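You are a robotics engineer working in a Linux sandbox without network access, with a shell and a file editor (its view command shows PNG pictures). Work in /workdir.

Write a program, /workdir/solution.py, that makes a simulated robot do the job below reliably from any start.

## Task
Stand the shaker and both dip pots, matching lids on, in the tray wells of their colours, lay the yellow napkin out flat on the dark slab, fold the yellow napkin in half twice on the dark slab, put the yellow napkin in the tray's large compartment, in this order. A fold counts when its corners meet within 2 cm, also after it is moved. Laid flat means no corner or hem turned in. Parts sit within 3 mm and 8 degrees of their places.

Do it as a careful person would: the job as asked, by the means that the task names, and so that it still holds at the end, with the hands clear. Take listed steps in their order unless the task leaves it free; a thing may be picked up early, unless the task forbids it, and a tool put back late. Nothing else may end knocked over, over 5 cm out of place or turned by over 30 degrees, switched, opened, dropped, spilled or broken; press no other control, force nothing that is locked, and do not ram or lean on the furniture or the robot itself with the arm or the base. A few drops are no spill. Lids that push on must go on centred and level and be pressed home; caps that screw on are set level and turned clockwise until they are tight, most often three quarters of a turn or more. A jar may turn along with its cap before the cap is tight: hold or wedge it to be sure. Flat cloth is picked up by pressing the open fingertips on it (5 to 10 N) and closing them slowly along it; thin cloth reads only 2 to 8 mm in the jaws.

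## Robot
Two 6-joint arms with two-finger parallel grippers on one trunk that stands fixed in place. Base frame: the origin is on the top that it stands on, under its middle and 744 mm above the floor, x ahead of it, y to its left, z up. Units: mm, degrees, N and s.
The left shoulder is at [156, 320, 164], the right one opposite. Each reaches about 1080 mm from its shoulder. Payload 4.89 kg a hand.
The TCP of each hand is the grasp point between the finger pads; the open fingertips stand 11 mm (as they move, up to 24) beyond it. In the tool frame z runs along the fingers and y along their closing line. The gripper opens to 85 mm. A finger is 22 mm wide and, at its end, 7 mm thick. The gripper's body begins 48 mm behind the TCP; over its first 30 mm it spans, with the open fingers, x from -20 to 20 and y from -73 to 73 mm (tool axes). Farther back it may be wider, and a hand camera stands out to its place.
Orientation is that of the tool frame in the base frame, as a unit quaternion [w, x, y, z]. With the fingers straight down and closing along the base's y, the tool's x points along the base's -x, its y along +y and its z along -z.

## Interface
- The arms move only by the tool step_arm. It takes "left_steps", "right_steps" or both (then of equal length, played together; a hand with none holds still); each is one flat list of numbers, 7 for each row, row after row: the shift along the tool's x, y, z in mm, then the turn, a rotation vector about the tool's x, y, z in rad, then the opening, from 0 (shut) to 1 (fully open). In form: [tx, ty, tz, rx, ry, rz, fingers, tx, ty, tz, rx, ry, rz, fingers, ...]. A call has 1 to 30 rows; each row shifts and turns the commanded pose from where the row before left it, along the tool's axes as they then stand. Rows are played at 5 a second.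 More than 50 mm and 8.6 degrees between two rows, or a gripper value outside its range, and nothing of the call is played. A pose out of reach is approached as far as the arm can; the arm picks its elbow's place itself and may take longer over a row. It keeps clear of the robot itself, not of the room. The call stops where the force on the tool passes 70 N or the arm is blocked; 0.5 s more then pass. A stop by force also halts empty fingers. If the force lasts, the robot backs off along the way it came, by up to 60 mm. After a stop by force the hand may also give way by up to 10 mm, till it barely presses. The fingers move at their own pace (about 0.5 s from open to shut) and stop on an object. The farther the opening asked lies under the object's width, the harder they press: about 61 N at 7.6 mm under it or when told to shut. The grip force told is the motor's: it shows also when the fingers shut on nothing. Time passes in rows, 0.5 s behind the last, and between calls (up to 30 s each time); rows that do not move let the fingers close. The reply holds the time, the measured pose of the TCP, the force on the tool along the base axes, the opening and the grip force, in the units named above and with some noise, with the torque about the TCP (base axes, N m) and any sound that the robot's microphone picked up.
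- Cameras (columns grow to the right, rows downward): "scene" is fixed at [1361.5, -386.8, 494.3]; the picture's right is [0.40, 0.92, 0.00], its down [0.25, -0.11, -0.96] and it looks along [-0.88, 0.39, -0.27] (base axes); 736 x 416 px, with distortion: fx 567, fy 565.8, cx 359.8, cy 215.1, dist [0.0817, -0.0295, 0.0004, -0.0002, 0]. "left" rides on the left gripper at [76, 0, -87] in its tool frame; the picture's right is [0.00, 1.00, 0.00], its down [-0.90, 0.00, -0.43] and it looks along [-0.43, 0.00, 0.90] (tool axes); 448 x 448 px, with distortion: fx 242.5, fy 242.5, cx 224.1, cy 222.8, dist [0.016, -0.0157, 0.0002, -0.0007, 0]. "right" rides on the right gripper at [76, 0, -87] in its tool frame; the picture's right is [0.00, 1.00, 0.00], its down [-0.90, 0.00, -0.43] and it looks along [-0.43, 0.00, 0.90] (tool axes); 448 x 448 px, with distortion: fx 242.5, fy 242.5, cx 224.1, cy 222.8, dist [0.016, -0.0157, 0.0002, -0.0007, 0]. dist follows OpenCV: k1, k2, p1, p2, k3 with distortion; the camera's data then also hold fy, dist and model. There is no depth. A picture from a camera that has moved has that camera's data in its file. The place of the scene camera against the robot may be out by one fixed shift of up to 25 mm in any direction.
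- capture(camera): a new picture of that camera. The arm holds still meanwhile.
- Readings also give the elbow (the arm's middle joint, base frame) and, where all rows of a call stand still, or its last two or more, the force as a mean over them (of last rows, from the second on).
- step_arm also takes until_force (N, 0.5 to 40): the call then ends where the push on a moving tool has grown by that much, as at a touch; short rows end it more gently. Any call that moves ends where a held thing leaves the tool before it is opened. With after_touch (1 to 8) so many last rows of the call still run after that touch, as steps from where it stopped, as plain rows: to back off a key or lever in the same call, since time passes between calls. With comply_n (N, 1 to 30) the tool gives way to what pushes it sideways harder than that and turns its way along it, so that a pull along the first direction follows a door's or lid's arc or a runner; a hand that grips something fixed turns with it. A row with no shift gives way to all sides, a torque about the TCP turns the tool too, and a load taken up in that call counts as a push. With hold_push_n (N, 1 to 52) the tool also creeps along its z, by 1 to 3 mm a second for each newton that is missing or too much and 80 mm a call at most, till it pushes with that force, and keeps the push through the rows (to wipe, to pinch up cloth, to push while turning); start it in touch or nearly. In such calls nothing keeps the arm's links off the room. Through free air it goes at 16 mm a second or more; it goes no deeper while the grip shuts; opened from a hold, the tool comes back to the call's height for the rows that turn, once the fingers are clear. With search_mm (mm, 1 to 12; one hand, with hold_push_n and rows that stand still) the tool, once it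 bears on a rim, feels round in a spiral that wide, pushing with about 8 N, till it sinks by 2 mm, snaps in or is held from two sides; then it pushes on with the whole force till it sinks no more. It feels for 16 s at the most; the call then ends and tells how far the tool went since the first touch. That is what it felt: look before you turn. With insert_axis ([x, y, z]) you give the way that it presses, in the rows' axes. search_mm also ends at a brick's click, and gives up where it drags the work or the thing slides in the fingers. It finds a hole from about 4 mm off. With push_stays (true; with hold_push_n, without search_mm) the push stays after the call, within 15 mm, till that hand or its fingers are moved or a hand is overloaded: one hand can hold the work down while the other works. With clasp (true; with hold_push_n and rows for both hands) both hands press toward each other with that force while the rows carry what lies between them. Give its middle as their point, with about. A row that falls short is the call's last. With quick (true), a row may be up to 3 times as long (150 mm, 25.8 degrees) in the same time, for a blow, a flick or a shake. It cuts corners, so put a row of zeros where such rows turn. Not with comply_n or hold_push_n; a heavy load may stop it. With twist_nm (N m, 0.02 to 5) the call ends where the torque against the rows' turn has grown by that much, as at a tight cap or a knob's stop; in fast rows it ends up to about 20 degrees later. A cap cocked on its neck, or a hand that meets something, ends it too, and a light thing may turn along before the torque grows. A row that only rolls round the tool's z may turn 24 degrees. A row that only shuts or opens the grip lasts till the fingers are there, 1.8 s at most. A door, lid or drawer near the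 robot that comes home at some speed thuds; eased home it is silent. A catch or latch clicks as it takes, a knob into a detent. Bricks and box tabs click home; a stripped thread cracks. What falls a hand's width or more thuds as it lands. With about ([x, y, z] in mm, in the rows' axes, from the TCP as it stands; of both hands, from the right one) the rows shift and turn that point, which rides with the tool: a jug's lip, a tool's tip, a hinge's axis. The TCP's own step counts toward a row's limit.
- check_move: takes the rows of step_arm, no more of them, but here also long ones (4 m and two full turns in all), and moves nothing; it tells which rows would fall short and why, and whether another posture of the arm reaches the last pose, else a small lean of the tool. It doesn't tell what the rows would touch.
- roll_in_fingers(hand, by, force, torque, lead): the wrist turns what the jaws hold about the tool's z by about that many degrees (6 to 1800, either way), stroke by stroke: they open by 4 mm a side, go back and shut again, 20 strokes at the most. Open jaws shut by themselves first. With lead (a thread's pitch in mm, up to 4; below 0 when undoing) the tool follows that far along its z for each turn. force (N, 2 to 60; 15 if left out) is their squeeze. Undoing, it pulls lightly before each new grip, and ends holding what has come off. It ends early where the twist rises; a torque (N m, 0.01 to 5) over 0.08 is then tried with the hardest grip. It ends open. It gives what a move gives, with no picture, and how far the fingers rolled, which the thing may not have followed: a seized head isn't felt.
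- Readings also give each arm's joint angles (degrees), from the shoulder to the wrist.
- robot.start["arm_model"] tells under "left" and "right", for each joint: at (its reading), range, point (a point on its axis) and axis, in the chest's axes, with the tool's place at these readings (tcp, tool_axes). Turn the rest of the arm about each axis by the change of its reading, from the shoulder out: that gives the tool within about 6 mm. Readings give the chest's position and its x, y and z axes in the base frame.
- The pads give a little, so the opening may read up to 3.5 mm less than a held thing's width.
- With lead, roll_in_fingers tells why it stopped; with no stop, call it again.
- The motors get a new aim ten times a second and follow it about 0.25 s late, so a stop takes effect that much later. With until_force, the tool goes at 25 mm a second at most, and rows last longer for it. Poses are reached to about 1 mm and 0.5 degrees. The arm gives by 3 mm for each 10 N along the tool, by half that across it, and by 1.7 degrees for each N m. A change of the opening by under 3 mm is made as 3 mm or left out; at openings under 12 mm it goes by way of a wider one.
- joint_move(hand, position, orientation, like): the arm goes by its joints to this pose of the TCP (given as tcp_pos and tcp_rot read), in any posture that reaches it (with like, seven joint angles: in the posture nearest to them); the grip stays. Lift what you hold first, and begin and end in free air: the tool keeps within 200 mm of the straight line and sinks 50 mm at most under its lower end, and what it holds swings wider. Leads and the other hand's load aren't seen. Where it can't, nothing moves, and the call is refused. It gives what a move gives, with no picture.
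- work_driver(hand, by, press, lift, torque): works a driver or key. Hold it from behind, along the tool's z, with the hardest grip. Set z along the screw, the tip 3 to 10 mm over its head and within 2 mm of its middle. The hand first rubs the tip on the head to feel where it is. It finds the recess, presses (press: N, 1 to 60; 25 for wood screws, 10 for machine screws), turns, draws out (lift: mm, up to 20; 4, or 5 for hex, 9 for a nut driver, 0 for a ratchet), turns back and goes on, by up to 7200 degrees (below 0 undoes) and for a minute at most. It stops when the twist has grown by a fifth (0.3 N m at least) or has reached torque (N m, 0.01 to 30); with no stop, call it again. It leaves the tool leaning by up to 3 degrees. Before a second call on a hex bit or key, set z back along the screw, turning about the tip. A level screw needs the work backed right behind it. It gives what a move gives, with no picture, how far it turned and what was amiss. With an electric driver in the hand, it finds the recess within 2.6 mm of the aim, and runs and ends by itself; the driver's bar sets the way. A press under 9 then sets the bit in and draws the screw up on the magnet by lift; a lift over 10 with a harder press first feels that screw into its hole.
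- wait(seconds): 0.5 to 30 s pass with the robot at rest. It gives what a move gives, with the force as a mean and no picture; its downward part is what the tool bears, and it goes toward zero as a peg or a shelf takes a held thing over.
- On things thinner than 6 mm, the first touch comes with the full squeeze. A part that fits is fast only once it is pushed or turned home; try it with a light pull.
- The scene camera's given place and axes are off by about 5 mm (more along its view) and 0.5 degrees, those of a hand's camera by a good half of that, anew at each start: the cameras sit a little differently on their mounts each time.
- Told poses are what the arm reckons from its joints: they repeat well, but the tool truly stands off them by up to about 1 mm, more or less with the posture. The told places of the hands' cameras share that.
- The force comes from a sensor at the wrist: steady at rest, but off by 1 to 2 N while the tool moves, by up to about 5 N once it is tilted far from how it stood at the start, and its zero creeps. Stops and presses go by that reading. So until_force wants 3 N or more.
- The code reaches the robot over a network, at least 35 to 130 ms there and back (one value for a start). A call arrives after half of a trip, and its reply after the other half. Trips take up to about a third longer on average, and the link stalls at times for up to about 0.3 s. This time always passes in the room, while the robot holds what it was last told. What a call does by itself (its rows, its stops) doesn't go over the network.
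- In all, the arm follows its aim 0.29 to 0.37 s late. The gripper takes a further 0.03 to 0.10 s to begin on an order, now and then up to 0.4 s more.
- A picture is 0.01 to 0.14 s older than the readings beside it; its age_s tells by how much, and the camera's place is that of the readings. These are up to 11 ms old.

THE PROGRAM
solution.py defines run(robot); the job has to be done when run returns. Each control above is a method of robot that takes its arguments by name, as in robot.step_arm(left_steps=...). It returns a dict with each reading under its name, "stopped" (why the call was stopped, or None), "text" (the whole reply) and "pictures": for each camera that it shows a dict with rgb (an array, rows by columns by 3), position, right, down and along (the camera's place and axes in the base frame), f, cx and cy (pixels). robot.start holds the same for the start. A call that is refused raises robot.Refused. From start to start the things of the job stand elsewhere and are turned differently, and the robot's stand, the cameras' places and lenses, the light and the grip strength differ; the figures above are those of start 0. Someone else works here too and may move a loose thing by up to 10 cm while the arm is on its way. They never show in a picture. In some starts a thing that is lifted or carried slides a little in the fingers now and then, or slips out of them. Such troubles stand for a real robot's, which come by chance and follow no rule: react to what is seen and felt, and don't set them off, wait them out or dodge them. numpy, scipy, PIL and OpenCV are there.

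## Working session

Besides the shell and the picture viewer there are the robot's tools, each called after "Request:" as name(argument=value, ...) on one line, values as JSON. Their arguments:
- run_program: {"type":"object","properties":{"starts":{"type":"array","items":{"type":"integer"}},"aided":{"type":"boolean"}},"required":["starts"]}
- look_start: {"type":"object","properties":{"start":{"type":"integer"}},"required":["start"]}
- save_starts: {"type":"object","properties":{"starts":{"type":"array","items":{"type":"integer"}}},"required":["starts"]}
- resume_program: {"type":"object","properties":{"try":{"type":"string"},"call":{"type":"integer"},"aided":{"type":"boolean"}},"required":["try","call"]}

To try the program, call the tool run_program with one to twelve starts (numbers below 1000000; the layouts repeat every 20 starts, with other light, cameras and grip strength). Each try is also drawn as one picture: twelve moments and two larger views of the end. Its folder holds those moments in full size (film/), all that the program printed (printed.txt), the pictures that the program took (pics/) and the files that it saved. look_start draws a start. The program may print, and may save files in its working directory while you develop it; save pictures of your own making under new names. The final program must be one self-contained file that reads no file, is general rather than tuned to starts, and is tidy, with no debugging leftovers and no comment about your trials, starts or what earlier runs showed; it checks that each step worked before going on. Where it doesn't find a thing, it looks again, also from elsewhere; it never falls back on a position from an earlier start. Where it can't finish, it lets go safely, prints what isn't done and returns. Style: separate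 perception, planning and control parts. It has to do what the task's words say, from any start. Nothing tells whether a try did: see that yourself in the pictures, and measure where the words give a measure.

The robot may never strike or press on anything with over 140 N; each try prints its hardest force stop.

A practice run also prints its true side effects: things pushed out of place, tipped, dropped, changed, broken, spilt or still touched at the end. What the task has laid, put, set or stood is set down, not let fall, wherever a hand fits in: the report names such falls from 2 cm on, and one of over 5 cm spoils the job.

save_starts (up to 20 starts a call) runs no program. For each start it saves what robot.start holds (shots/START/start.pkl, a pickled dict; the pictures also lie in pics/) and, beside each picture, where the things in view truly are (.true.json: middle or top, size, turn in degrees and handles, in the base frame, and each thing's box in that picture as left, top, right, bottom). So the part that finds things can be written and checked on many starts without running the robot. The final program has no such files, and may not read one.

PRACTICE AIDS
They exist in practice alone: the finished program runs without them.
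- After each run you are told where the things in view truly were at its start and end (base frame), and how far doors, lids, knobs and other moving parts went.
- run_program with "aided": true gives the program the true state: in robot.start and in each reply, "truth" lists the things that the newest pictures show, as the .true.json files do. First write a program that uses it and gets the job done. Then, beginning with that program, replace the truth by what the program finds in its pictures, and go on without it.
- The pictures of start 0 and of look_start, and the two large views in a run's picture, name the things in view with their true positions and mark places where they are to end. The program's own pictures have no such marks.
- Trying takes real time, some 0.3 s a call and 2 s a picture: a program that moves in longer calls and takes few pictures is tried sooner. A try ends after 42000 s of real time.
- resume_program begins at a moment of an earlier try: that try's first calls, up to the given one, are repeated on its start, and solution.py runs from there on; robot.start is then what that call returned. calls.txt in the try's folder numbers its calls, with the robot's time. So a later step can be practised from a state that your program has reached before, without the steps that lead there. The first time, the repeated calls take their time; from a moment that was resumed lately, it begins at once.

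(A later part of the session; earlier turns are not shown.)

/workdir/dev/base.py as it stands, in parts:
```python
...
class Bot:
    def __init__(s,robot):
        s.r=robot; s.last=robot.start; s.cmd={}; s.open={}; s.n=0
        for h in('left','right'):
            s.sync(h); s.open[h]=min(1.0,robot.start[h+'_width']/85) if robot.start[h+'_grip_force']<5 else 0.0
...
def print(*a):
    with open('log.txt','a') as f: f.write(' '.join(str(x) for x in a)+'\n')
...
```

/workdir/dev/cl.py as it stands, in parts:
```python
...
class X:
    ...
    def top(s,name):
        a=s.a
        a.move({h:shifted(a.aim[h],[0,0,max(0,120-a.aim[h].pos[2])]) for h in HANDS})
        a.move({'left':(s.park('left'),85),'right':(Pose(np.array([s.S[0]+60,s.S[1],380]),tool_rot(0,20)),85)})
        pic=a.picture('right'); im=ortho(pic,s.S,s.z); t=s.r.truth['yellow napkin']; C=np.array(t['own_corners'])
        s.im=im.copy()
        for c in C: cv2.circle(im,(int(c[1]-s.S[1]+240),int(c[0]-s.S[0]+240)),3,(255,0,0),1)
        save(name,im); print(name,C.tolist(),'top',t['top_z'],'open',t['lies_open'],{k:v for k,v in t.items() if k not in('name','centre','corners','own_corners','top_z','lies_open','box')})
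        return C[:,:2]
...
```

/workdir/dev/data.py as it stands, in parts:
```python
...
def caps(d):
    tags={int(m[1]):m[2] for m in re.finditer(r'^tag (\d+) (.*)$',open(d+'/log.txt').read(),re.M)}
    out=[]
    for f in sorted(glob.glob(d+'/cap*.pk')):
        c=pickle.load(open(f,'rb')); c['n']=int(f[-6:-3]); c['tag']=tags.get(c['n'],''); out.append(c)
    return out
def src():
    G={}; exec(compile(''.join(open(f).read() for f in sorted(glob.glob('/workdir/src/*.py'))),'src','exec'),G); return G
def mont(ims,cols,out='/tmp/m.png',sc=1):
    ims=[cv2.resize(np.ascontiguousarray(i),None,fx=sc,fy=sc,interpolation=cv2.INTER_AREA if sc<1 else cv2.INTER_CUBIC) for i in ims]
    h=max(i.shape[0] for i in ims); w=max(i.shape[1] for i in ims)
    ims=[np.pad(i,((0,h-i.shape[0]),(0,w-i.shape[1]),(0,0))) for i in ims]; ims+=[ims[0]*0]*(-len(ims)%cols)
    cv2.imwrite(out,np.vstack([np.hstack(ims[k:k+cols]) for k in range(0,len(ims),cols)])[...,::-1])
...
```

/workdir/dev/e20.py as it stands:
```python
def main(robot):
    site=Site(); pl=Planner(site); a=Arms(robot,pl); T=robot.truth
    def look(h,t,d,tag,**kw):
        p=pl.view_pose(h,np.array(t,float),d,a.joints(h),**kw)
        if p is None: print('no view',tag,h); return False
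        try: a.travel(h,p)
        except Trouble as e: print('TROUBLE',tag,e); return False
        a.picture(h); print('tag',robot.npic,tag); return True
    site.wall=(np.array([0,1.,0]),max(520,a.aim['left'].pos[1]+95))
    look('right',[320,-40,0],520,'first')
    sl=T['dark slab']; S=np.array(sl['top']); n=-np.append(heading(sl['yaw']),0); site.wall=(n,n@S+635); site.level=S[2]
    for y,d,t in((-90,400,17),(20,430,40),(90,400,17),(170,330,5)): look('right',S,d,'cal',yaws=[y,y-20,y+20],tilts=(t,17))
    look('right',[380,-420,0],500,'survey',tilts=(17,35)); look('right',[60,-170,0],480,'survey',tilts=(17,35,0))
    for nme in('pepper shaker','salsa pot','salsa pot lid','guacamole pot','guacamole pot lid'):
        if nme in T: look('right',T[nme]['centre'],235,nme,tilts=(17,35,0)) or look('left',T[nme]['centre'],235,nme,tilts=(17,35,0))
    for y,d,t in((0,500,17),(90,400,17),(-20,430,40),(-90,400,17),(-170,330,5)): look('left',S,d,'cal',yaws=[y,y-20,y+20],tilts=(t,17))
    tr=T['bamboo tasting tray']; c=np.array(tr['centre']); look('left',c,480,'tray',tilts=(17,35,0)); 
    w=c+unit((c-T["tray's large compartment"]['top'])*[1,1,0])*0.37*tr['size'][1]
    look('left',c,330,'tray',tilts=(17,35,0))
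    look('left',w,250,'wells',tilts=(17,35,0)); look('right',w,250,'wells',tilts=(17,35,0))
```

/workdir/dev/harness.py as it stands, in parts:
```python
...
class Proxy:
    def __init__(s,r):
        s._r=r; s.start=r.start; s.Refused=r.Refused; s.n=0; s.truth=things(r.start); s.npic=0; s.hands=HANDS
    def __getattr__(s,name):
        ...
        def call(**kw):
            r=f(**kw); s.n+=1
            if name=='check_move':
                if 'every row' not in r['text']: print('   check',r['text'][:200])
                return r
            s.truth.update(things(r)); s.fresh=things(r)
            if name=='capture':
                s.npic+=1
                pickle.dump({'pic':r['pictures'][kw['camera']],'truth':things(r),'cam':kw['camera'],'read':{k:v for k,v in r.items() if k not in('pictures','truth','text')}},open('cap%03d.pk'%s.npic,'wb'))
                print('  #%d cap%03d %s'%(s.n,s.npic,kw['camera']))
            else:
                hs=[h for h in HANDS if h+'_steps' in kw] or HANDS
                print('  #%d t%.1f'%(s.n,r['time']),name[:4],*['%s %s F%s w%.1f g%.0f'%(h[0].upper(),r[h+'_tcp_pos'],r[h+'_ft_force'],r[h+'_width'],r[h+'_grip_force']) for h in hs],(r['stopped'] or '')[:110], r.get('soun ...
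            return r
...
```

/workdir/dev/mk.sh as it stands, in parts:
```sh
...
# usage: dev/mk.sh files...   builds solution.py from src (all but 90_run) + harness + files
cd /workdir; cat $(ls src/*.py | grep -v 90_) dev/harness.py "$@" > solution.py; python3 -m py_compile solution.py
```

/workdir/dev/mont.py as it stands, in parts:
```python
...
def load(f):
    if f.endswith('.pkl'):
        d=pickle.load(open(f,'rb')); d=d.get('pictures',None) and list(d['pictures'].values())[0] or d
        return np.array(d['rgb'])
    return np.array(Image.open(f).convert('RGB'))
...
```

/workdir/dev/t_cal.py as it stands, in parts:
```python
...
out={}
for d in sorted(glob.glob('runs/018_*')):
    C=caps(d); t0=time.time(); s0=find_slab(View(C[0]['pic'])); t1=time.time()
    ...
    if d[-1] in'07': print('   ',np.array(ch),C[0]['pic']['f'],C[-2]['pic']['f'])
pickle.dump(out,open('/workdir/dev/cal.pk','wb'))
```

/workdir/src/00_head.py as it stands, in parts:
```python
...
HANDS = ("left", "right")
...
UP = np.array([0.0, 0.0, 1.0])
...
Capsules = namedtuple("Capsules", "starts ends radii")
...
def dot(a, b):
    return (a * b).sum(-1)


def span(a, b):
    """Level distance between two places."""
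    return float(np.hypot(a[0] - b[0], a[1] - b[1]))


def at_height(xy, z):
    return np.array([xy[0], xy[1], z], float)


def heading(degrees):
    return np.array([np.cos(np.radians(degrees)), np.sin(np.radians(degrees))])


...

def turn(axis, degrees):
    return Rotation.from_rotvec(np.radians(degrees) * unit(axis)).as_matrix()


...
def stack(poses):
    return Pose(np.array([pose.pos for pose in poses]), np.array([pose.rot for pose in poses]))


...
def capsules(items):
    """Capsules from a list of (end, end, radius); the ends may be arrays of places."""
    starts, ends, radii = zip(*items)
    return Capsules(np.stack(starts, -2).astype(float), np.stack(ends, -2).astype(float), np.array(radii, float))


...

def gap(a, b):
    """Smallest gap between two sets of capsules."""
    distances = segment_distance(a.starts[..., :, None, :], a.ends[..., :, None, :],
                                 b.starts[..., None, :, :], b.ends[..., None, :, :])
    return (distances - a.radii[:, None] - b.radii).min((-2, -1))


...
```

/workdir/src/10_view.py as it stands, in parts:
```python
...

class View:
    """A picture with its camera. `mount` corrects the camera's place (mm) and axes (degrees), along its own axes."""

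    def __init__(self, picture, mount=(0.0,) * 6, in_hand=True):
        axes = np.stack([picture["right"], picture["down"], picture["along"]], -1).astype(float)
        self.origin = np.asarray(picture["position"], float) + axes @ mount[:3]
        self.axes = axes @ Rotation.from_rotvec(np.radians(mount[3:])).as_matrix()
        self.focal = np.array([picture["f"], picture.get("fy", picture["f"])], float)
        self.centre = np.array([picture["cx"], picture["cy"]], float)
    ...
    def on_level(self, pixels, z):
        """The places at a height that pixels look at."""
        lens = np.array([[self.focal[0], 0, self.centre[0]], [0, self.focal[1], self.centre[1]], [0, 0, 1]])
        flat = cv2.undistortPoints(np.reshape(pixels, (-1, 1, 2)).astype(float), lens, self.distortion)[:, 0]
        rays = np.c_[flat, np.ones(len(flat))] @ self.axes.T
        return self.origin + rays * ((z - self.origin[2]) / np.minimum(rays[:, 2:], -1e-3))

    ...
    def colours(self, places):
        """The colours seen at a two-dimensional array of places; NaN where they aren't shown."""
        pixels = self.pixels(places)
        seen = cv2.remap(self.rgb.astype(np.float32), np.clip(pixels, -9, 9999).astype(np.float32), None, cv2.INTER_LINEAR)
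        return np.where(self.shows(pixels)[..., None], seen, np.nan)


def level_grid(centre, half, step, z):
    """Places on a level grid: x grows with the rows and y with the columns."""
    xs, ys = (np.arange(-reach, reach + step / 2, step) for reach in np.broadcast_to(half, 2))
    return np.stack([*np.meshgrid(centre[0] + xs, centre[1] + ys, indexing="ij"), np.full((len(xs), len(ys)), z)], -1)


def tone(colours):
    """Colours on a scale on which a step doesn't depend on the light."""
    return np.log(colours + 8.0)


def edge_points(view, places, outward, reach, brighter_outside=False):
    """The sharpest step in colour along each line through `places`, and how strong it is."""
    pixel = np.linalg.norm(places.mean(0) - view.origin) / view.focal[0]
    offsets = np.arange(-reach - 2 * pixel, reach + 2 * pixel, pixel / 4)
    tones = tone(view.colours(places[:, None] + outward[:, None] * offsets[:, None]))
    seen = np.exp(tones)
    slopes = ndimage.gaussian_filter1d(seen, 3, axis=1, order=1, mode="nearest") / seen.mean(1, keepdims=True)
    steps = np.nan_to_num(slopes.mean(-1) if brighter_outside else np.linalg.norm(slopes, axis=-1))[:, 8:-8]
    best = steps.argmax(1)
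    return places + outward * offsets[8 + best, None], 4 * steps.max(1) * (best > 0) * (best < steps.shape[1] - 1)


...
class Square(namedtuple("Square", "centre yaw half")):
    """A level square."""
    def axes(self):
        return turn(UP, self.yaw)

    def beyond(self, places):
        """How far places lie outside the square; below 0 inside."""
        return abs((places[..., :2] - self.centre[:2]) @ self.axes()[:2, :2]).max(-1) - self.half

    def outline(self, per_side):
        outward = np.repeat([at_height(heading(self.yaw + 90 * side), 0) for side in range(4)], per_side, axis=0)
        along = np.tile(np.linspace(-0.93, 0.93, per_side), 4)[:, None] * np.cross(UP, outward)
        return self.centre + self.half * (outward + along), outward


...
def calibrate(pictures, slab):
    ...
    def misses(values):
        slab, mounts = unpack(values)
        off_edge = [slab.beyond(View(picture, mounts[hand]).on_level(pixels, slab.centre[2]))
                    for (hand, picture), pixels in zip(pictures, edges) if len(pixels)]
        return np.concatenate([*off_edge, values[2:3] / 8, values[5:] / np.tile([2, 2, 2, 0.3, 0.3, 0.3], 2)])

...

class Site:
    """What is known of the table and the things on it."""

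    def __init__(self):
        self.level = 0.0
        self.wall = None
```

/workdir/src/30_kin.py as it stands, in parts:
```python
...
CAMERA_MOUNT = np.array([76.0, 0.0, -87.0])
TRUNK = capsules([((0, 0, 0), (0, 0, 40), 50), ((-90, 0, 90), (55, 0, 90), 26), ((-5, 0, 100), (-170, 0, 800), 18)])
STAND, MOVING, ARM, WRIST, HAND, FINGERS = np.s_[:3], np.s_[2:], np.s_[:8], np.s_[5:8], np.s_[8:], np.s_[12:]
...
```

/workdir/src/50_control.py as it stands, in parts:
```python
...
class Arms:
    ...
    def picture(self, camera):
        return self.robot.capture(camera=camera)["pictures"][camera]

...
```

```bash
cd /workdir && sed -i 's/np.tile(\[2, 2, 2, 0.3, 0.3, 0.3\], 2)/np.tile([2, 2, 6, 0.3, 0.3, 0.3], 2)/' src/10_view.py && cat > /tmp/z.py <<'E'
import sys,time; sys.path.insert(0,'dev'); from data import *
G=src(); globals().update(G); np.set_printoptions(precision=2,suppress=True,linewidth=200)
cal=pickle.load(open('dev/cal.pk','rb'))
for n in(10,16,7,11):
    d=f'runs/018_start{n}'; s=Square(*cal[d][:3]); m=cal[d][3]; o_=[]
    for c in caps(d):
        if c['tag'] not in('first','cal'): continue
        v=View(c['pic'],m[c['cam']]); rim,o=s.outline(40); pts,st=edge_points(v,rim,o,4,True); o_.append('%.2f(%.2f)'%(np.median(abs(s.beyond(pts[st>.1]))),c['pic'].get('age_s',-1)))
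    print(n,*o_)
E
python3 /tmp/z.py; grep -A1 -B1 "cap00[2-4]" runs/018_start10/log.txt | cut -c1-120; python3 - <<'E'
import pickle
for i in (2,3,4): print(pickle.load(open(f'/workdir/runs/018_start10/cap00{i}.pk','rb'))['read'].__repr__()[:0], {k:v for k,v in pickle.load(open(f'/workdir/runs/018_start10/cap00{i}.pk','rb'))['read'].items() if k in('time','right_tcp_pos')})
E
```

```text
10 0.32(0.02) 0.50(0.04) 0.05(0.04) 0.20(0.04) 0.34(0.05) 0.41(0.05) 0.52(0.03) 0.42(0.04) 0.70(0.04) 1.29(0.03)
16 0.11(0.03) 0.26(0.02) 0.01(0.02) 0.26(0.03) 0.56(0.02) 0.37(0.05) 0.62(0.05) 0.46(0.03) 0.27(0.04) 1.16(0.04)
7 0.36(0.12) 1.03(0.12) 0.02(0.14) 0.29(0.12) 0.26(0.12) 0.39(0.14) 0.54(0.13) 0.46(0.11) 0.29(0.12) 0.26(0.13)
11 0.11(0.10) 0.69(0.09) 0.00(0.10) 0.27(0.10) 0.44(0.12) 0.65(0.11) 0.55(0.11) 0.45(0.12) 0.28(0.09) 0.25(0.10)
  #3 t5.4 step R [285.0, -43.3, 292.5] F[-0.1, -1.4, 1.2] w85.3 g0  
  #4 cap002 right
tag 2 cal
  #5 t8.2 step R [440.4, 3.5, 276.7] F[0.6, -2.3, -3.7] w85.3 g0  
  #6 cap003 right
tag 3 cal
  #7 t11.1 step R [284.5, 49.7, 291.2] F[1.0, -0.5, -3.0] w85.3 g0  
  #8 cap004 right
tag 4 cal
 {}
 {}
 {}
```

```bash
cd /workdir && python3 dev/t_cal.py >/dev/null; cat > /tmp/z.py <<'E'
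import sys,time; sys.path.insert(0,'dev'); from data import *
G=src(); globals().update(G); np.set_printoptions(precision=2,suppress=True,linewidth=200)
import warnings; warnings.simplefilter('ignore')
cal=pickle.load(open('dev/cal.pk','rb')); img=np.zeros((700,1000,3),np.uint8)+30
cols={'salsa pot':(255,0,0),'salsa pot lid':(255,120,120),'guacamole pot':(0,200,0),'guacamole pot lid':(150,255,150),'yellow napkin':(255,255,0),"tray's large compartment":(200,120,40),'slab':(130,130,255),'table':(255,255,255),'wall':(0,160,160),'floor':(255,0,255)}
for d in cal:
    s=Square(*cal[d][:3]); m=cal[d][3]; C=caps(d); W={}
    for c in C:
        if c['tag']=='cal' and c['cam'] not in W:
            v=View(c['pic'],m[c['cam']]); rim,o=s.outline(40); st=edge_points(v,rim,o,4,True)[1]; w=np.nanmedian(v.colours((rim+o*10)[st>.1][None])[0],0); W[c['cam']]=w/w.mean()
    A=s.axes()
    for c in C:
        v=View(c['pic'],m[c['cam']]); P={n:np.array(t.get('centre',t.get('top'))) for n,t in c['truth'].items() if n in cols}
        P.update(slab=s.centre+A@[150,-150,0],table=s.centre+A@[230,0,0],wall=s.centre+A@[100,700,0],floor=s.centre+A@[320,0,0])
        for n,p in P.items():
            x=np.nanmedian(v.colours(level_grid(p,12,3,p[2])).reshape(-1,3),0)/W[c['cam']]
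            if np.isnan(x).any(): continue
            t=tone(x); cv2.circle(img,(int(300+300*(t[0]-t[1])),int(600-250*(t[1]-t[2]))),2,cols[n],-1)
for a in np.arange(-1,2.4,.5): cv2.putText(img,'%.1f'%a,(int(290+300*a),690),0,.4,(255,255,255)); cv2.putText(img,'%.1f'%a,(0,int(604-250*a)),0,.4,(255,255,255))
cv2.imwrite('/tmp/m.png',img[...,::-1])
E
python3 /tmp/z.py
```

```text
(no output)
```

View /tmp/m.png

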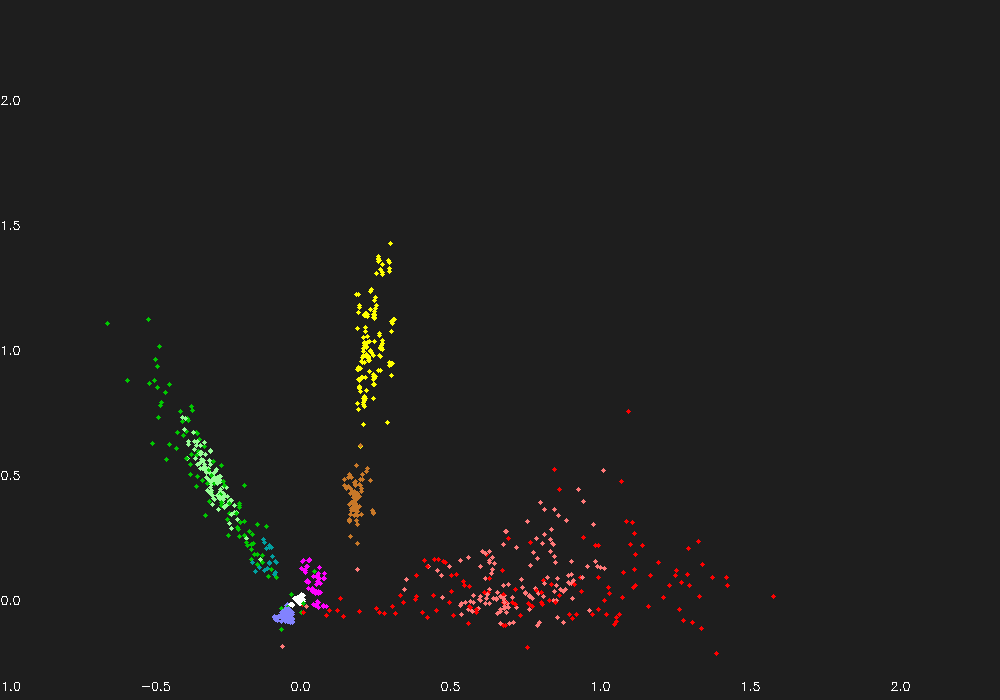

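```bash
cd /workdir && cat > /tmp/z.py <<'E'
import sys,time; sys.path.insert(0,'dev'); from data import *
G=src(); globals().update(G); np.set_printoptions(precision=1,suppress=True,linewidth=200)
cal=pickle.load(open('dev/cal.pk','rb')); d='runs/018_start0'; C=caps(d); m=cal[d][3]
a=View(C[7]['pic'],m['left']); b=View(C[6]['pic'],m['right'])
for z in range(90,150,10): print(z,a.on_level([123,111],z),b.on_level([343,87],z),np.linalg.norm(a.on_level([123,111],z)-a.on_level([187,111],z)))
ims=[]
for v in(a,b,View(C[2]['pic'],m['right'])):
    im=np.nan_to_num(v.colours(level_grid((0,0),150,.6,110.))).astype(np.uint8); im=cv2.convertScaleAbs(im,alpha=1.6)
    for k in range(0,501,83): im[k,::4]=255; im[::4,k]=255
    ims.append(im)
mont(ims,3)
E
python3 /tmp/z.py
```

```text
90 [[-81.2 -10.3  90. ]] [[-88.6   7.   90. ]] 38.42757907007369
100 [[-81.5  -5.4 100. ]] [[-84.8   2.5 100. ]] 35.94938610060138
110 [[-81.8  -0.6 110. ]] [[-81.  -2. 110.]] 33.47119313112907
120 [[-82.    4.2 120. ]] [[-77.2  -6.5 120. ]] 30.993000161656752
130 [[-82.3   9.  130. ]] [[-73.4 -10.9 130. ]] 28.514807192184456
140 [[-82.6  13.9 140. ]] [[-69.6 -15.4 140. ]] 26.036614222712146
```

View /tmp/m.png

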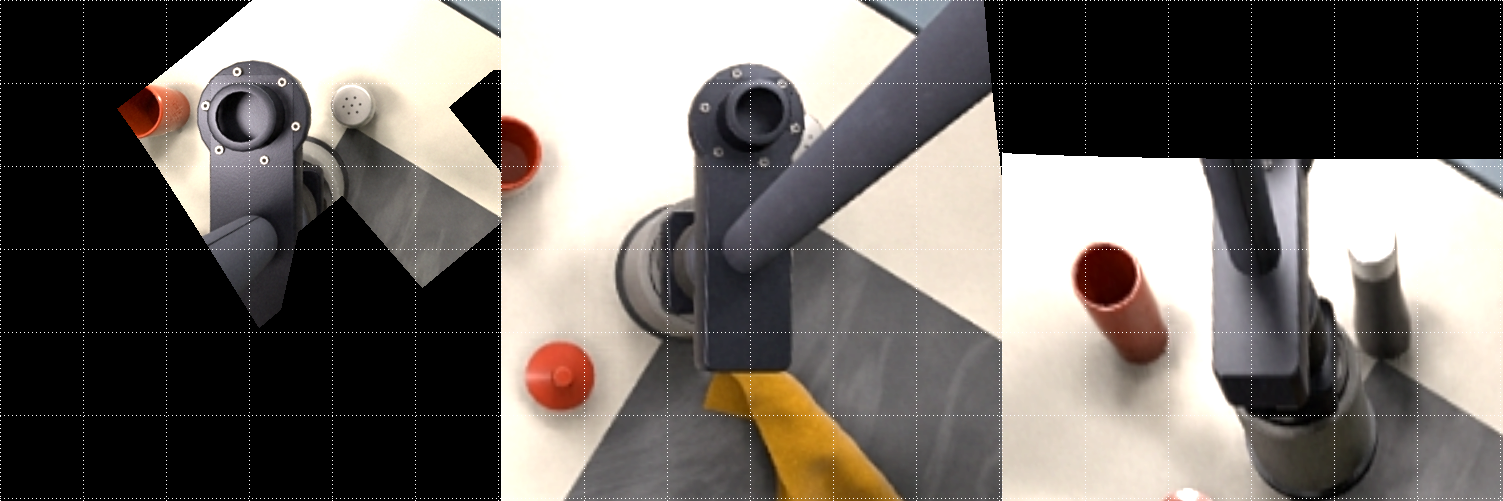

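```bash
cd /workdir && python3 - <<'P'
s=open('src/30_kin.py').read()
s=s.replace('''TRUNK = capsules([((0, 0, 0), (0, 0, 40), 50), ((-90, 0, 90), (55, 0, 90), 26), ((-5, 0, 100), (-170, 0, 800), 18)])''',
'''TRUNK = capsules([((0, 0, 0), (0, 0, 40), 50), ((-80, 0, 95), (55, 0, 95), 27), ((-80, 0, 102), (-80, 0, 102), 32),
                  ((-5, 0, 100), (-170, 0, 800), 18)])''')
open('src/30_kin.py','w').write(s)
s=open('src/00_head.py').read()
s=s.replace('''def gap(a, b):''','''def joined(*shapes):
    return Capsules(*(np.concatenate(field) for field in zip(*shapes)))


def gap(a, b):''')
s=s.replace('''def turn(axis''','''def ramp(value, low, high):
    return np.clip((value - low) / (high - low), 0, 1)


def turn(axis''')
open('src/00_head.py','w').write(s)
s=open('src/10_view.py').read()
i=s.index('class View:'); j=s.index('def level_grid')
s=s[:i]+'''class Camera:
    """The geometry of a picture. `mount` corrects the camera's place (mm) and axes (degrees), along its own axes."""

    def __init__(self, picture, mount=(0.0,) * 6):
        axes = np.stack([picture["right"], picture["down"], picture["along"]], -1).astype(float)
        self.origin = np.asarray(picture["position"], float) + axes @ mount[:3]
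        self.axes = axes @ Rotation.from_rotvec(np.radians(mount[3:])).as_matrix()
        self.focal = np.array([picture["f"], picture.get("fy", picture["f"])], float)
        self.centre = np.array([picture["cx"], picture["cy"]], float)
        self.distortion = np.array(picture.get("dist", np.zeros(5)), float)

    def pixels(self, places):
        x, y, z = np.moveaxis((places - self.origin) @ self.axes, -1, 0)
        x, y = x / np.maximum(z, 1e-3), y / np.maximum(z, 1e-3)
        k1, k2, p1, p2, k3 = self.distortion
        r2 = np.minimum(x * x + y * y, 2.2)
        gain = 1 + r2 * (k1 + r2 * (k2 + r2 * k3)) + 2 * np.clip(p1 * y + p2 * x, -0.1, 0.1)
        return np.stack([x * gain + p2 * r2, y * gain + p1 * r2], -1) * self.focal + self.centre

    def on_level(self, pixels, z):
        """The places at a height that pixels look at."""
        lens = np.array([[self.focal[0], 0, self.centre[0]], [0, self.focal[1], self.centre[1]], [0, 0, 1]])
        flat = cv2.undistortPoints(np.reshape(pixels, (-1, 1, 2)).astype(float), lens, self.distortion)[:, 0]
        rays = np.c_[flat, np.ones(len(flat))] @ self.axes.T
        return self.origin + rays * ((z - self.origin[2]) / np.minimum(rays[:, 2:], -1e-3))

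    def pixel_size(self, place):
        return np.linalg.norm(place - self.origin) / self.focal[0]


class View(Camera):
    """A hand camera's picture, balanced by the colour `white`, with the open gripper and `robot_parts` blanked."""

    def __init__(self, picture, mount=(0.0,) * 6, white=1.0, robot_parts=None):
        super().__init__(picture, mount)
        self.rgb = (np.asarray(picture["rgb"]) / white).astype(np.float32)
        pixels = np.stack(np.indices(self.rgb.shape[:2])[::-1], -1)
        x, y = np.moveaxis((pixels - self.centre) / self.focal, -1, 0)
        self.rgb[y > np.interp(abs(x), [0.27, 0.3, 0.55, 0.8], [0.58, 0.1, 0.1, 0.3])] = np.nan
        if robot_parts is not None:
            coarse = pixels[2::4, 2::4]
            ends = self.on_level(coarse, 50.0)
            gaps = gap(capsules([(self.origin + 0 * ends, ends, 3)]), robot_parts).reshape(coarse.shape[:2])
            self.rgb[cv2.resize(gaps, self.rgb.shape[1::-1]) < 0] = np.nan

    def colours(self, places):
        """The colours seen at a two-dimensional array of places; NaN where they aren't shown."""
        pixels = np.clip(self.pixels(places), -9, 9999).astype(np.float32)
        return cv2.remap(self.rgb, pixels, None, cv2.INTER_LINEAR, borderValue=(np.nan,) * 3)


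'''+s[j:]
s=s.replace("pixel = np.linalg.norm(places.mean(0) - view.origin) / view.focal[0]","pixel = view.pixel_size(places.mean(0))")
s=s.replace('''    tones = tone(view.colours(places[:, None] + outward[:, None] * offsets[:, None]))
    seen = np.exp(tones)
''','''    seen = view.colours(places[:, None] + outward[:, None] * offsets[:, None]) + 8.0
''')
s=s.replace('''def edge_points(''','''def tint(colours, name):
    """How surely (0 to 1) colours are of the named kind."""
    tones = tone(colours)
    warm, gold = tones[..., 0] - tones[..., 1], tones[..., 1] - tones[..., 2]
    red = ramp(warm - 0.8 * np.maximum(gold, 0), 0.08, 0.25)
    if name == "red":
        return red
    if name == "green":
        return ramp(-warm, 0.05, 0.15) * ramp(gold, 0.03, 0.16)
    if name == "grey":
        return ramp(np.hypot(warm, gold), 0.3, 0.15)
    return ramp(gold, *{"wood": (0.12, 0.25), "yellow": (0.2, 0.6)}[name]) * ramp(warm, 0.0, 0.06) * (1 - red)


def edge_points(''')
i=s.index('class Site:')
s=s[:i]+'''def table_white(views, slab):
    """The colour of the table beside the slab, by which a camera's pictures are balanced."""
    rim, outward = slab.outline(40)
    seen = np.vstack([view.colours((rim + 8 * outward)[None])[0][edge_points(view, rim, outward, 4, True)[1] > 0.1]
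                      for view in views])
    return np.nanmedian(seen / seen.mean(-1, keepdims=True), axis=0)


def find_wall(views, slab):
    """The table's left end, beyond which no arm may go, as (normal, distance); None if the views don't show it."""
    ahead, left = slab.axes().T[:2]
    reaches = np.arange(slab.half + 60, 1000, 3.0)
    places = slab.centre + reaches[:, None, None] * left + np.linspace(-slab.half, slab.half, 40)[:, None] * ahead
    drops = np.array([(tone(view.colours(places - 7 * left)) - tone(view.colours(places + 7 * left))).min(-1)
                      for view in views])
    scores = np.clip(np.nan_to_num(np.fmax.reduce(drops)), 0, 0.45).mean(1)
    ends = np.flatnonzero(scores > 0.33)
    return (left, left @ slab.centre + reaches[ends[-1]] - 8) if len(ends) else None
'''
open('src/10_view.py','w').write(s)
P
cat > src/15_things.py <<'E'


# ======================================================================================
# Perception: the tray and the round things
# ======================================================================================

# Each round thing is known by one level circle on it: the shaker's cap, a pot's rim, a lid's edge.
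# `radius` is that circle's usual size; the other measures are multiples of its size as seen.
Shape = namedtuple("Shape", "radius circle_height height girth grip_height grip_width")
SHAPES = {
    "shaker": Shape(radius=18.0, circle_height=3.15, height=3.25, girth=1.36, grip_height=2.9, grip_width=2.0),
    "pot": Shape(radius=27.3, circle_height=1.47, height=1.5, girth=1.0, grip_height=1.5, grip_width=2.0),
    "lid": Shape(radius=27.3, circle_height=0.27, height=0.96, girth=1.0, grip_height=1.5, grip_width=0.48),
}
WELL_RADIUS, WELL_PITCH, TRAY_FLOOR = 23.0, 74.0, 6.0


class Thing(namedtuple("Thing", "colour kind foot radius")):
    """A round thing that stands on the place `foot`."""

    def measure(self, name):
        return self.radius * getattr(SHAPES[self.kind], name)

    def circle(self):
        return self.foot + self.measure("circle_height") * UP


def roundness(colours, radii):
    """For each cell and radius (in cells): how much of a circle round it shows as an edge, and how much is in view."""
    tones = cv2.GaussianBlur(tone(colours), (3, 3), 0.7)
    dx, dy = np.gradient(tones, axis=(0, 1))
    power = (dx * dx + dy * dy).sum(-1) + 0.002
    edges = [np.nan_to_num(field.sum(-1) / power) for field in (dx * dx - dy * dy, 2 * dx * dy)]
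    reach = int(max(radii)) + 3
    x, y = np.mgrid[-reach:reach + 1, -reach:reach + 1]
    doubled, found = 2 * np.arctan2(y, x), []
    for radius in radii:
        ring = np.exp(-((np.hypot(x, y) - radius) / 0.8) ** 2)
        ring /= ring.sum()
        found.append(cv2.filter2D(edges[0], -1, ring * np.cos(doubled)) + cv2.filter2D(edges[1], -1, ring * np.sin(doubled)))
    return np.array(found), cv2.filter2D(np.isfinite(power).astype(np.float32), -1, ring)


def disc_mean(values, radius):
    disc = (np.hypot(*np.mgrid[-int(radius):int(radius) + 1, -int(radius):int(radius) + 1]) <= radius).astype(np.float32)
    return cv2.filter2D(np.nan_to_num(values).astype(np.float32), -1, disc / disc.sum())


def circle_scores(views, grid, radius, colour):
    """How well all views agree on a circle of about this radius, filled with this colour, at each place of a grid."""
    cell = grid[1, 0, 0] - grid[0, 0, 0]
    total, weight = 0.0, 0.35
    for view in views:
        colours = view.colours(grid)
        rounds, shown = roundness(colours, radius / cell * np.array([0.9, 0.96, 1.02, 1.08, 1.14]))
        total = total + (0.2 + rounds) * ramp(disc_mean(tint(colours, colour), 0.9 * radius / cell), 0.15, 0.7) / 1.2
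        weight = weight + shown
    return (total / weight).max(0)


def peaks(scores, grid, apart, count):
    """The best places of a score map with their scores, best first."""
    scores, found = scores.copy(), []
    for _ in range(count):
        cell = np.unravel_index(scores.argmax(), scores.shape)
        found.append((grid[cell], scores[cell]))
        scores[np.linalg.norm(grid - grid[cell], axis=-1) < apart] = -1
    return found


def fit_circle(view, centre, radius):
    """Fits a level circle to the edges near a guess. Returns its centre, radius and the share of its rim that fits."""
    outward = np.c_[heading(np.arange(0, 360, 5.0)).T, np.zeros(72)]
    model = np.c_[outward[:, :2], np.ones(72)]
    for reach in (3.5, 2.0, 1.5):
        points, strengths = edge_points(view, centre + radius * outward, outward, reach)
        offsets = dot(points - centre, outward) - radius
        sure = strengths > 0.025
        if sure.sum() < 20:
            return centre, radius, 0.0
        fit = optimize.least_squares(lambda change: model[sure] @ change - offsets[sure], np.zeros(3),
                                     loss="cauchy", f_scale=0.4)
        centre, radius = centre + at_height(fit.x, 0), radius + fit.x[2]
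    return centre, radius, np.sum(abs(fit.fun) < 0.7) / 72


class Site:
    """What is known of the table and the things on it."""

    def __init__(self):
        self.level = 0.0
        self.wall = None
E
cat >> dev/data.py <<'E'
def views(d,G,cal=None):
    cal=cal or pickle.load(open('/workdir/dev/cal.pk','rb'))[d]; s=G['Square'](*cal[:3]); m=cal[3]; C=caps(d); T={}
    W={h:G['table_white']([G['View'](c['pic'],m[h]) for c in C if c['cam']==h and c['tag']=='cal'],s) for h in m}
    for c in C:
        T.update(c['truth']); h=c['cam']; L={k:G['arm_shape'](k,np.delete(c['read'][k+'_joint angles'],2))[1] for k in m}
        c['v']=G['View'](c['pic'],m[h],W[h],G['joined'](G['part'](L[h],G['ARM']),L[G['OTHER'][h]],G['TRUNK']))
    return s,C,T
E
cat > /tmp/z.py <<'E'
import sys,time; sys.path.insert(0,'dev'); from data import *
G=src(); globals().update(G); np.set_printoptions(precision=2,suppress=True,linewidth=200)
N={'pepper shaker':('grey','shaker'),'salsa pot':('red','pot'),'guacamole pot':('green','pot'),'salsa pot lid':('red','lid'),'guacamole pot lid':('green','lid')}
H={k:[] for k in SHAPES}
for d in sorted(glob.glob('runs/018_*')):
    s,C,T=views(d,G); V=[c['v'] for c in C if c['tag'] in('first','cal','survey')]; t0=time.time(); o=[]
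    w=find_wall([c['v'] for c in C if c['tag']=='tray'][:1],s); sc=T['bamboo tasting tray']['size'][1]/322
    for n,(col,k) in N.items():
        sh=SHAPES[k]; g=level_grid((250,-100),(430,650),2.5,s.centre[2]+sh.radius*sh.circle_height)
        P=peaks(circle_scores(V,g,sh.radius,col),g,35,4); ok=[span(p,T[n]['centre'])<8 for p,_ in P]
        o.append('%s%.2f/%.2f'%('' if ok[0] else '!!',max([x[1] for x,y in zip(P,ok) if y]+[0]),max([x[1] for x,y in zip(P,ok) if not y])))
        # height fit
        F=[]
        for c in C:
            v=c['v']; p=at_height(T[n]['centre'],s.centre[2]+sc*sh.radius*sh.circle_height)
            if np.linalg.norm(v.origin-p)>420: continue
            ce,r,q=fit_circle(v,p,sh.radius*sc)
            if q>.6: F.append((ce,r,v.origin))
        if len(F)>1:
            A=np.vstack([np.c_[np.eye(2),-((o_-ce)/(o_-ce)[2])[:2]] for ce,r,o_ in F]); b=np.hstack([ce[:2] for ce,r,o_ in F]); x=np.linalg.lstsq(A,b,rcond=None)[0]
            r=np.median([r*(1-x[2]/(o_-ce)[2]) for ce,r,o_ in F]); H[k].append((r/sc,(p[2]+x[2]-s.centre[2])/sc))
    print(d[9:],'wall',w and round(w[1]-w[0]@s.centre),*o,'%.1fs'%(time.time()-t0))
for k in H: print(k,np.median(H[k],0),np.std(H[k],0),len(H[k]))
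E
python3 /tmp/z.py
```

```text
Traceback (most recent call last):
  File "/tmp/z.py", line 6, in <module>
    s,C,T=views(d,G); V=[c['v'] for c in C if c['tag'] in('first','cal','survey')]; t0=time.time(); o=[]
          ~~~~~^^^^^
  File "/workdir/dev/data.py", line 24, in views
    T.update(c['truth']); h=c['cam']; L={k:G['arm_shape'](k,np.delete(c['read'][k+'_joint angles'],2))[1] for k in m}
                                                                      ~~~~~~~~~^^^^^^^^^^^^^^^^^^^
KeyError: 'left_joint angles'
```

```bash
cd /workdir && python3 - <<'P'
s=open('dev/harness.py').read()
s=s.replace("s.npic=0; s.hands=HANDS","s.npic=0; s.last=r.start")
s=s.replace("'read':{k:v for k,v in r.items() if","'read':{k:v for k,v in s.last.items() if")
s=s.replace("                hs=[h for","                s.last=r\n                hs=[h for")
open('dev/harness.py','w').write(s)
s=open('dev/data.py').read()
i=s.index("        T.update(c['truth']); h=c['cam']")
s=s[:i]+'''        T.update(c['truth']); h=c['cam']; p=c['pic']
        if 'left_joint angles' in c['read']:
            L={k:G['arm_shape'](k,np.delete(c['read'][k+'_joint angles'],2))[1] for k in m}; parts=[G['part'](L[h],G['ARM']),L[G['OTHER'][h]]]
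        else:
            R=np.stack([p['right'],p['down'],p['along']],-1)@np.array([[0,1,0],[-.9026,0,-.4305],[-.4305,0,.9026]])
            parts=[G['part'](G['arm_shape'](h,G['arm_joints'](h,G['Pose'](p['position']-R@[76,0,-87],R)))[1],G['ARM'])]
        c['v']=G['View'](p,m[h],W[h],G['joined'](*parts,G['TRUNK']))
    return s,C,T
'''
open('dev/data.py','w').write(s)
s=open('src/10_view.py').read()
s=s.replace("slab.beyond(View(picture","slab.beyond(Camera(picture")
open('src/10_view.py','w').write(s)
P
python3 dev/t_cal.py | cut -c1-60 | head -3; python3 /tmp/z.py
```

```text
start0 [ 8. -5.  4.] [-0.43 -0.46 -0.33] 0.4 209.9 [ 2.31  0
    [0.15 0.15 0.15 0.16 0.14 0.18 0.19 0.19 0.18 0.19] 242.
start10 [12. -3.  3.] [0.42 0.32 0.36] 0.3 209.0 [-0.58 -5.4
start0 wall 640 0.77/0.62 0.79/0.44 0.60/0.37 0.69/0.59 0.74/0.34 5.9s
start10 wall 636 0.66/0.58 0.83/0.69 0.70/0.67 0.84/0.75 !!0.56/0.88 5.9s
start11 wall 643 0.67/0.58 0.81/0.72 0.89/0.48 !!0.81/0.90 !!0.70/0.73 5.8s
start12 wall 639 0.58/0.57 0.74/0.39 0.91/0.69 0.70/0.59 !!0.82/0.90 5.9s
start14 wall 643 !!0.49/0.63 0.62/0.57 0.67/0.40 0.85/0.72 !!0.56/0.63 5.8s
start16 wall None 0.69/0.56 0.90/0.58 0.72/0.71 !!0.00/0.62 !!0.71/0.84 5.8s
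start19 wall 642 0.75/0.59 0.78/0.37 0.61/0.34 0.79/0.48 0.70/0.51 5.8s
start2 wall 643 0.80/0.61 0.83/0.58 0.91/0.48 !!0.73/0.83 0.80/0.72 5.8s
start3 wall 642 !!0.51/0.61 0.85/0.72 0.87/0.56 0.81/0.78 0.75/0.49 5.9s
start6 wall 640 0.72/0.55 0.88/0.49 0.66/0.43 !!0.60/0.74 0.70/0.39 5.7s
start7 wall 642 0.76/0.54 0.81/0.67 0.83/0.49 !!0.74/0.88 !!0.61/0.78 5.8s
start8 wall 640 0.65/0.57 0.92/0.59 0.71/0.44 0.82/0.71 0.77/0.53 5.7s
shaker [17.28 56.3 ] [0.17 0.83] 5
pot [26.03 41.38] [0.67 1.1 ] 14
lid [27.39  8.69] [0.1 0.9] 20
```

```bash
cd /workdir && sed -i 's/reaches\[ends\[-1\]\] - 8/reaches[ends[-1]] - 12/' src/10_view.py && sed -i 's/radius=18.0, circle_height=3.15, height=3.25, girth=1.36/radius=17.4, circle_height=3.25, height=3.36, girth=1.41/; s/circle_height=0.27/circle_height=0.31/' src/15_things.py && cat > /tmp/z.py <<'E'
import sys,time; sys.path.insert(0,'dev'); from data import *
G=src(); globals().update(G); np.set_printoptions(precision=2,suppress=True,linewidth=200)
ims=[]
for n in(14,3,16):
    d=f'runs/018_start{n}'
    s,C,T=views(d,G); V=[c['v'] for c in C if c['tag'] in('first','cal','survey')]
    sh=SHAPES['shaker']; g=level_grid((250,-100),(430,650),2.5,s.centre[2]+sh.radius*sh.circle_height); S=circle_scores(V,g,sh.radius,'grey')
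    print(peaks(S,g,35,4),T['pepper shaker']['centre'])
    ims+=[np.repeat((np.clip(S,0,1)*255).astype(np.uint8)[...,None],3,-1),np.nan_to_num(np.nanmedian([v.colours(g) for v in V],0)).clip(0,255).astype(np.uint8),np.nan_to_num(V[6].colours(g)).clip(0,255).astype(np.uint8)]
mont(ims,3)
E
python3 /tmp/z.py 2>&1 | grep -v -i "warn\|ims+="
```

```text
[(array([ 410.  , -440.  ,   56.88]), np.float32(0.5776946)), (array([ 62.5 , -20.  ,  56.88]), np.float32(0.50215393)), (array([65.  , 15.  , 56.88]), np.float32(0.49962422)), (array([  95.  , -277.5 ,   56.88]), np.float32(0.49054688))] [95.0, -279.0, 27.0]
[(array([ -70.  , -542.5 ,   52.39]), np.float32(0.6566778)), (array([50.  , 30.  , 52.39]), np.float32(0.5285457)), (array([ 110.  , -370.  ,   52.39]), np.float32(0.49615723)), (array([ 315.  , -327.5 ,   52.39]), np.float32(0.49498624))] [313.0, -323.0, 28.0]
[(array([ 205.  , -392.5 ,   52.69]), np.float32(0.6921073)), (array([ 45.  , -40.  ,  52.69]), np.float32(0.55459684)), (array([ 220.  , -347.5 ,   52.69]), np.float32(0.52394414)), (array([350.  , 155.  ,  52.69]), np.float32(0.5138965))] [208.0, -389.0, 28.0]
```

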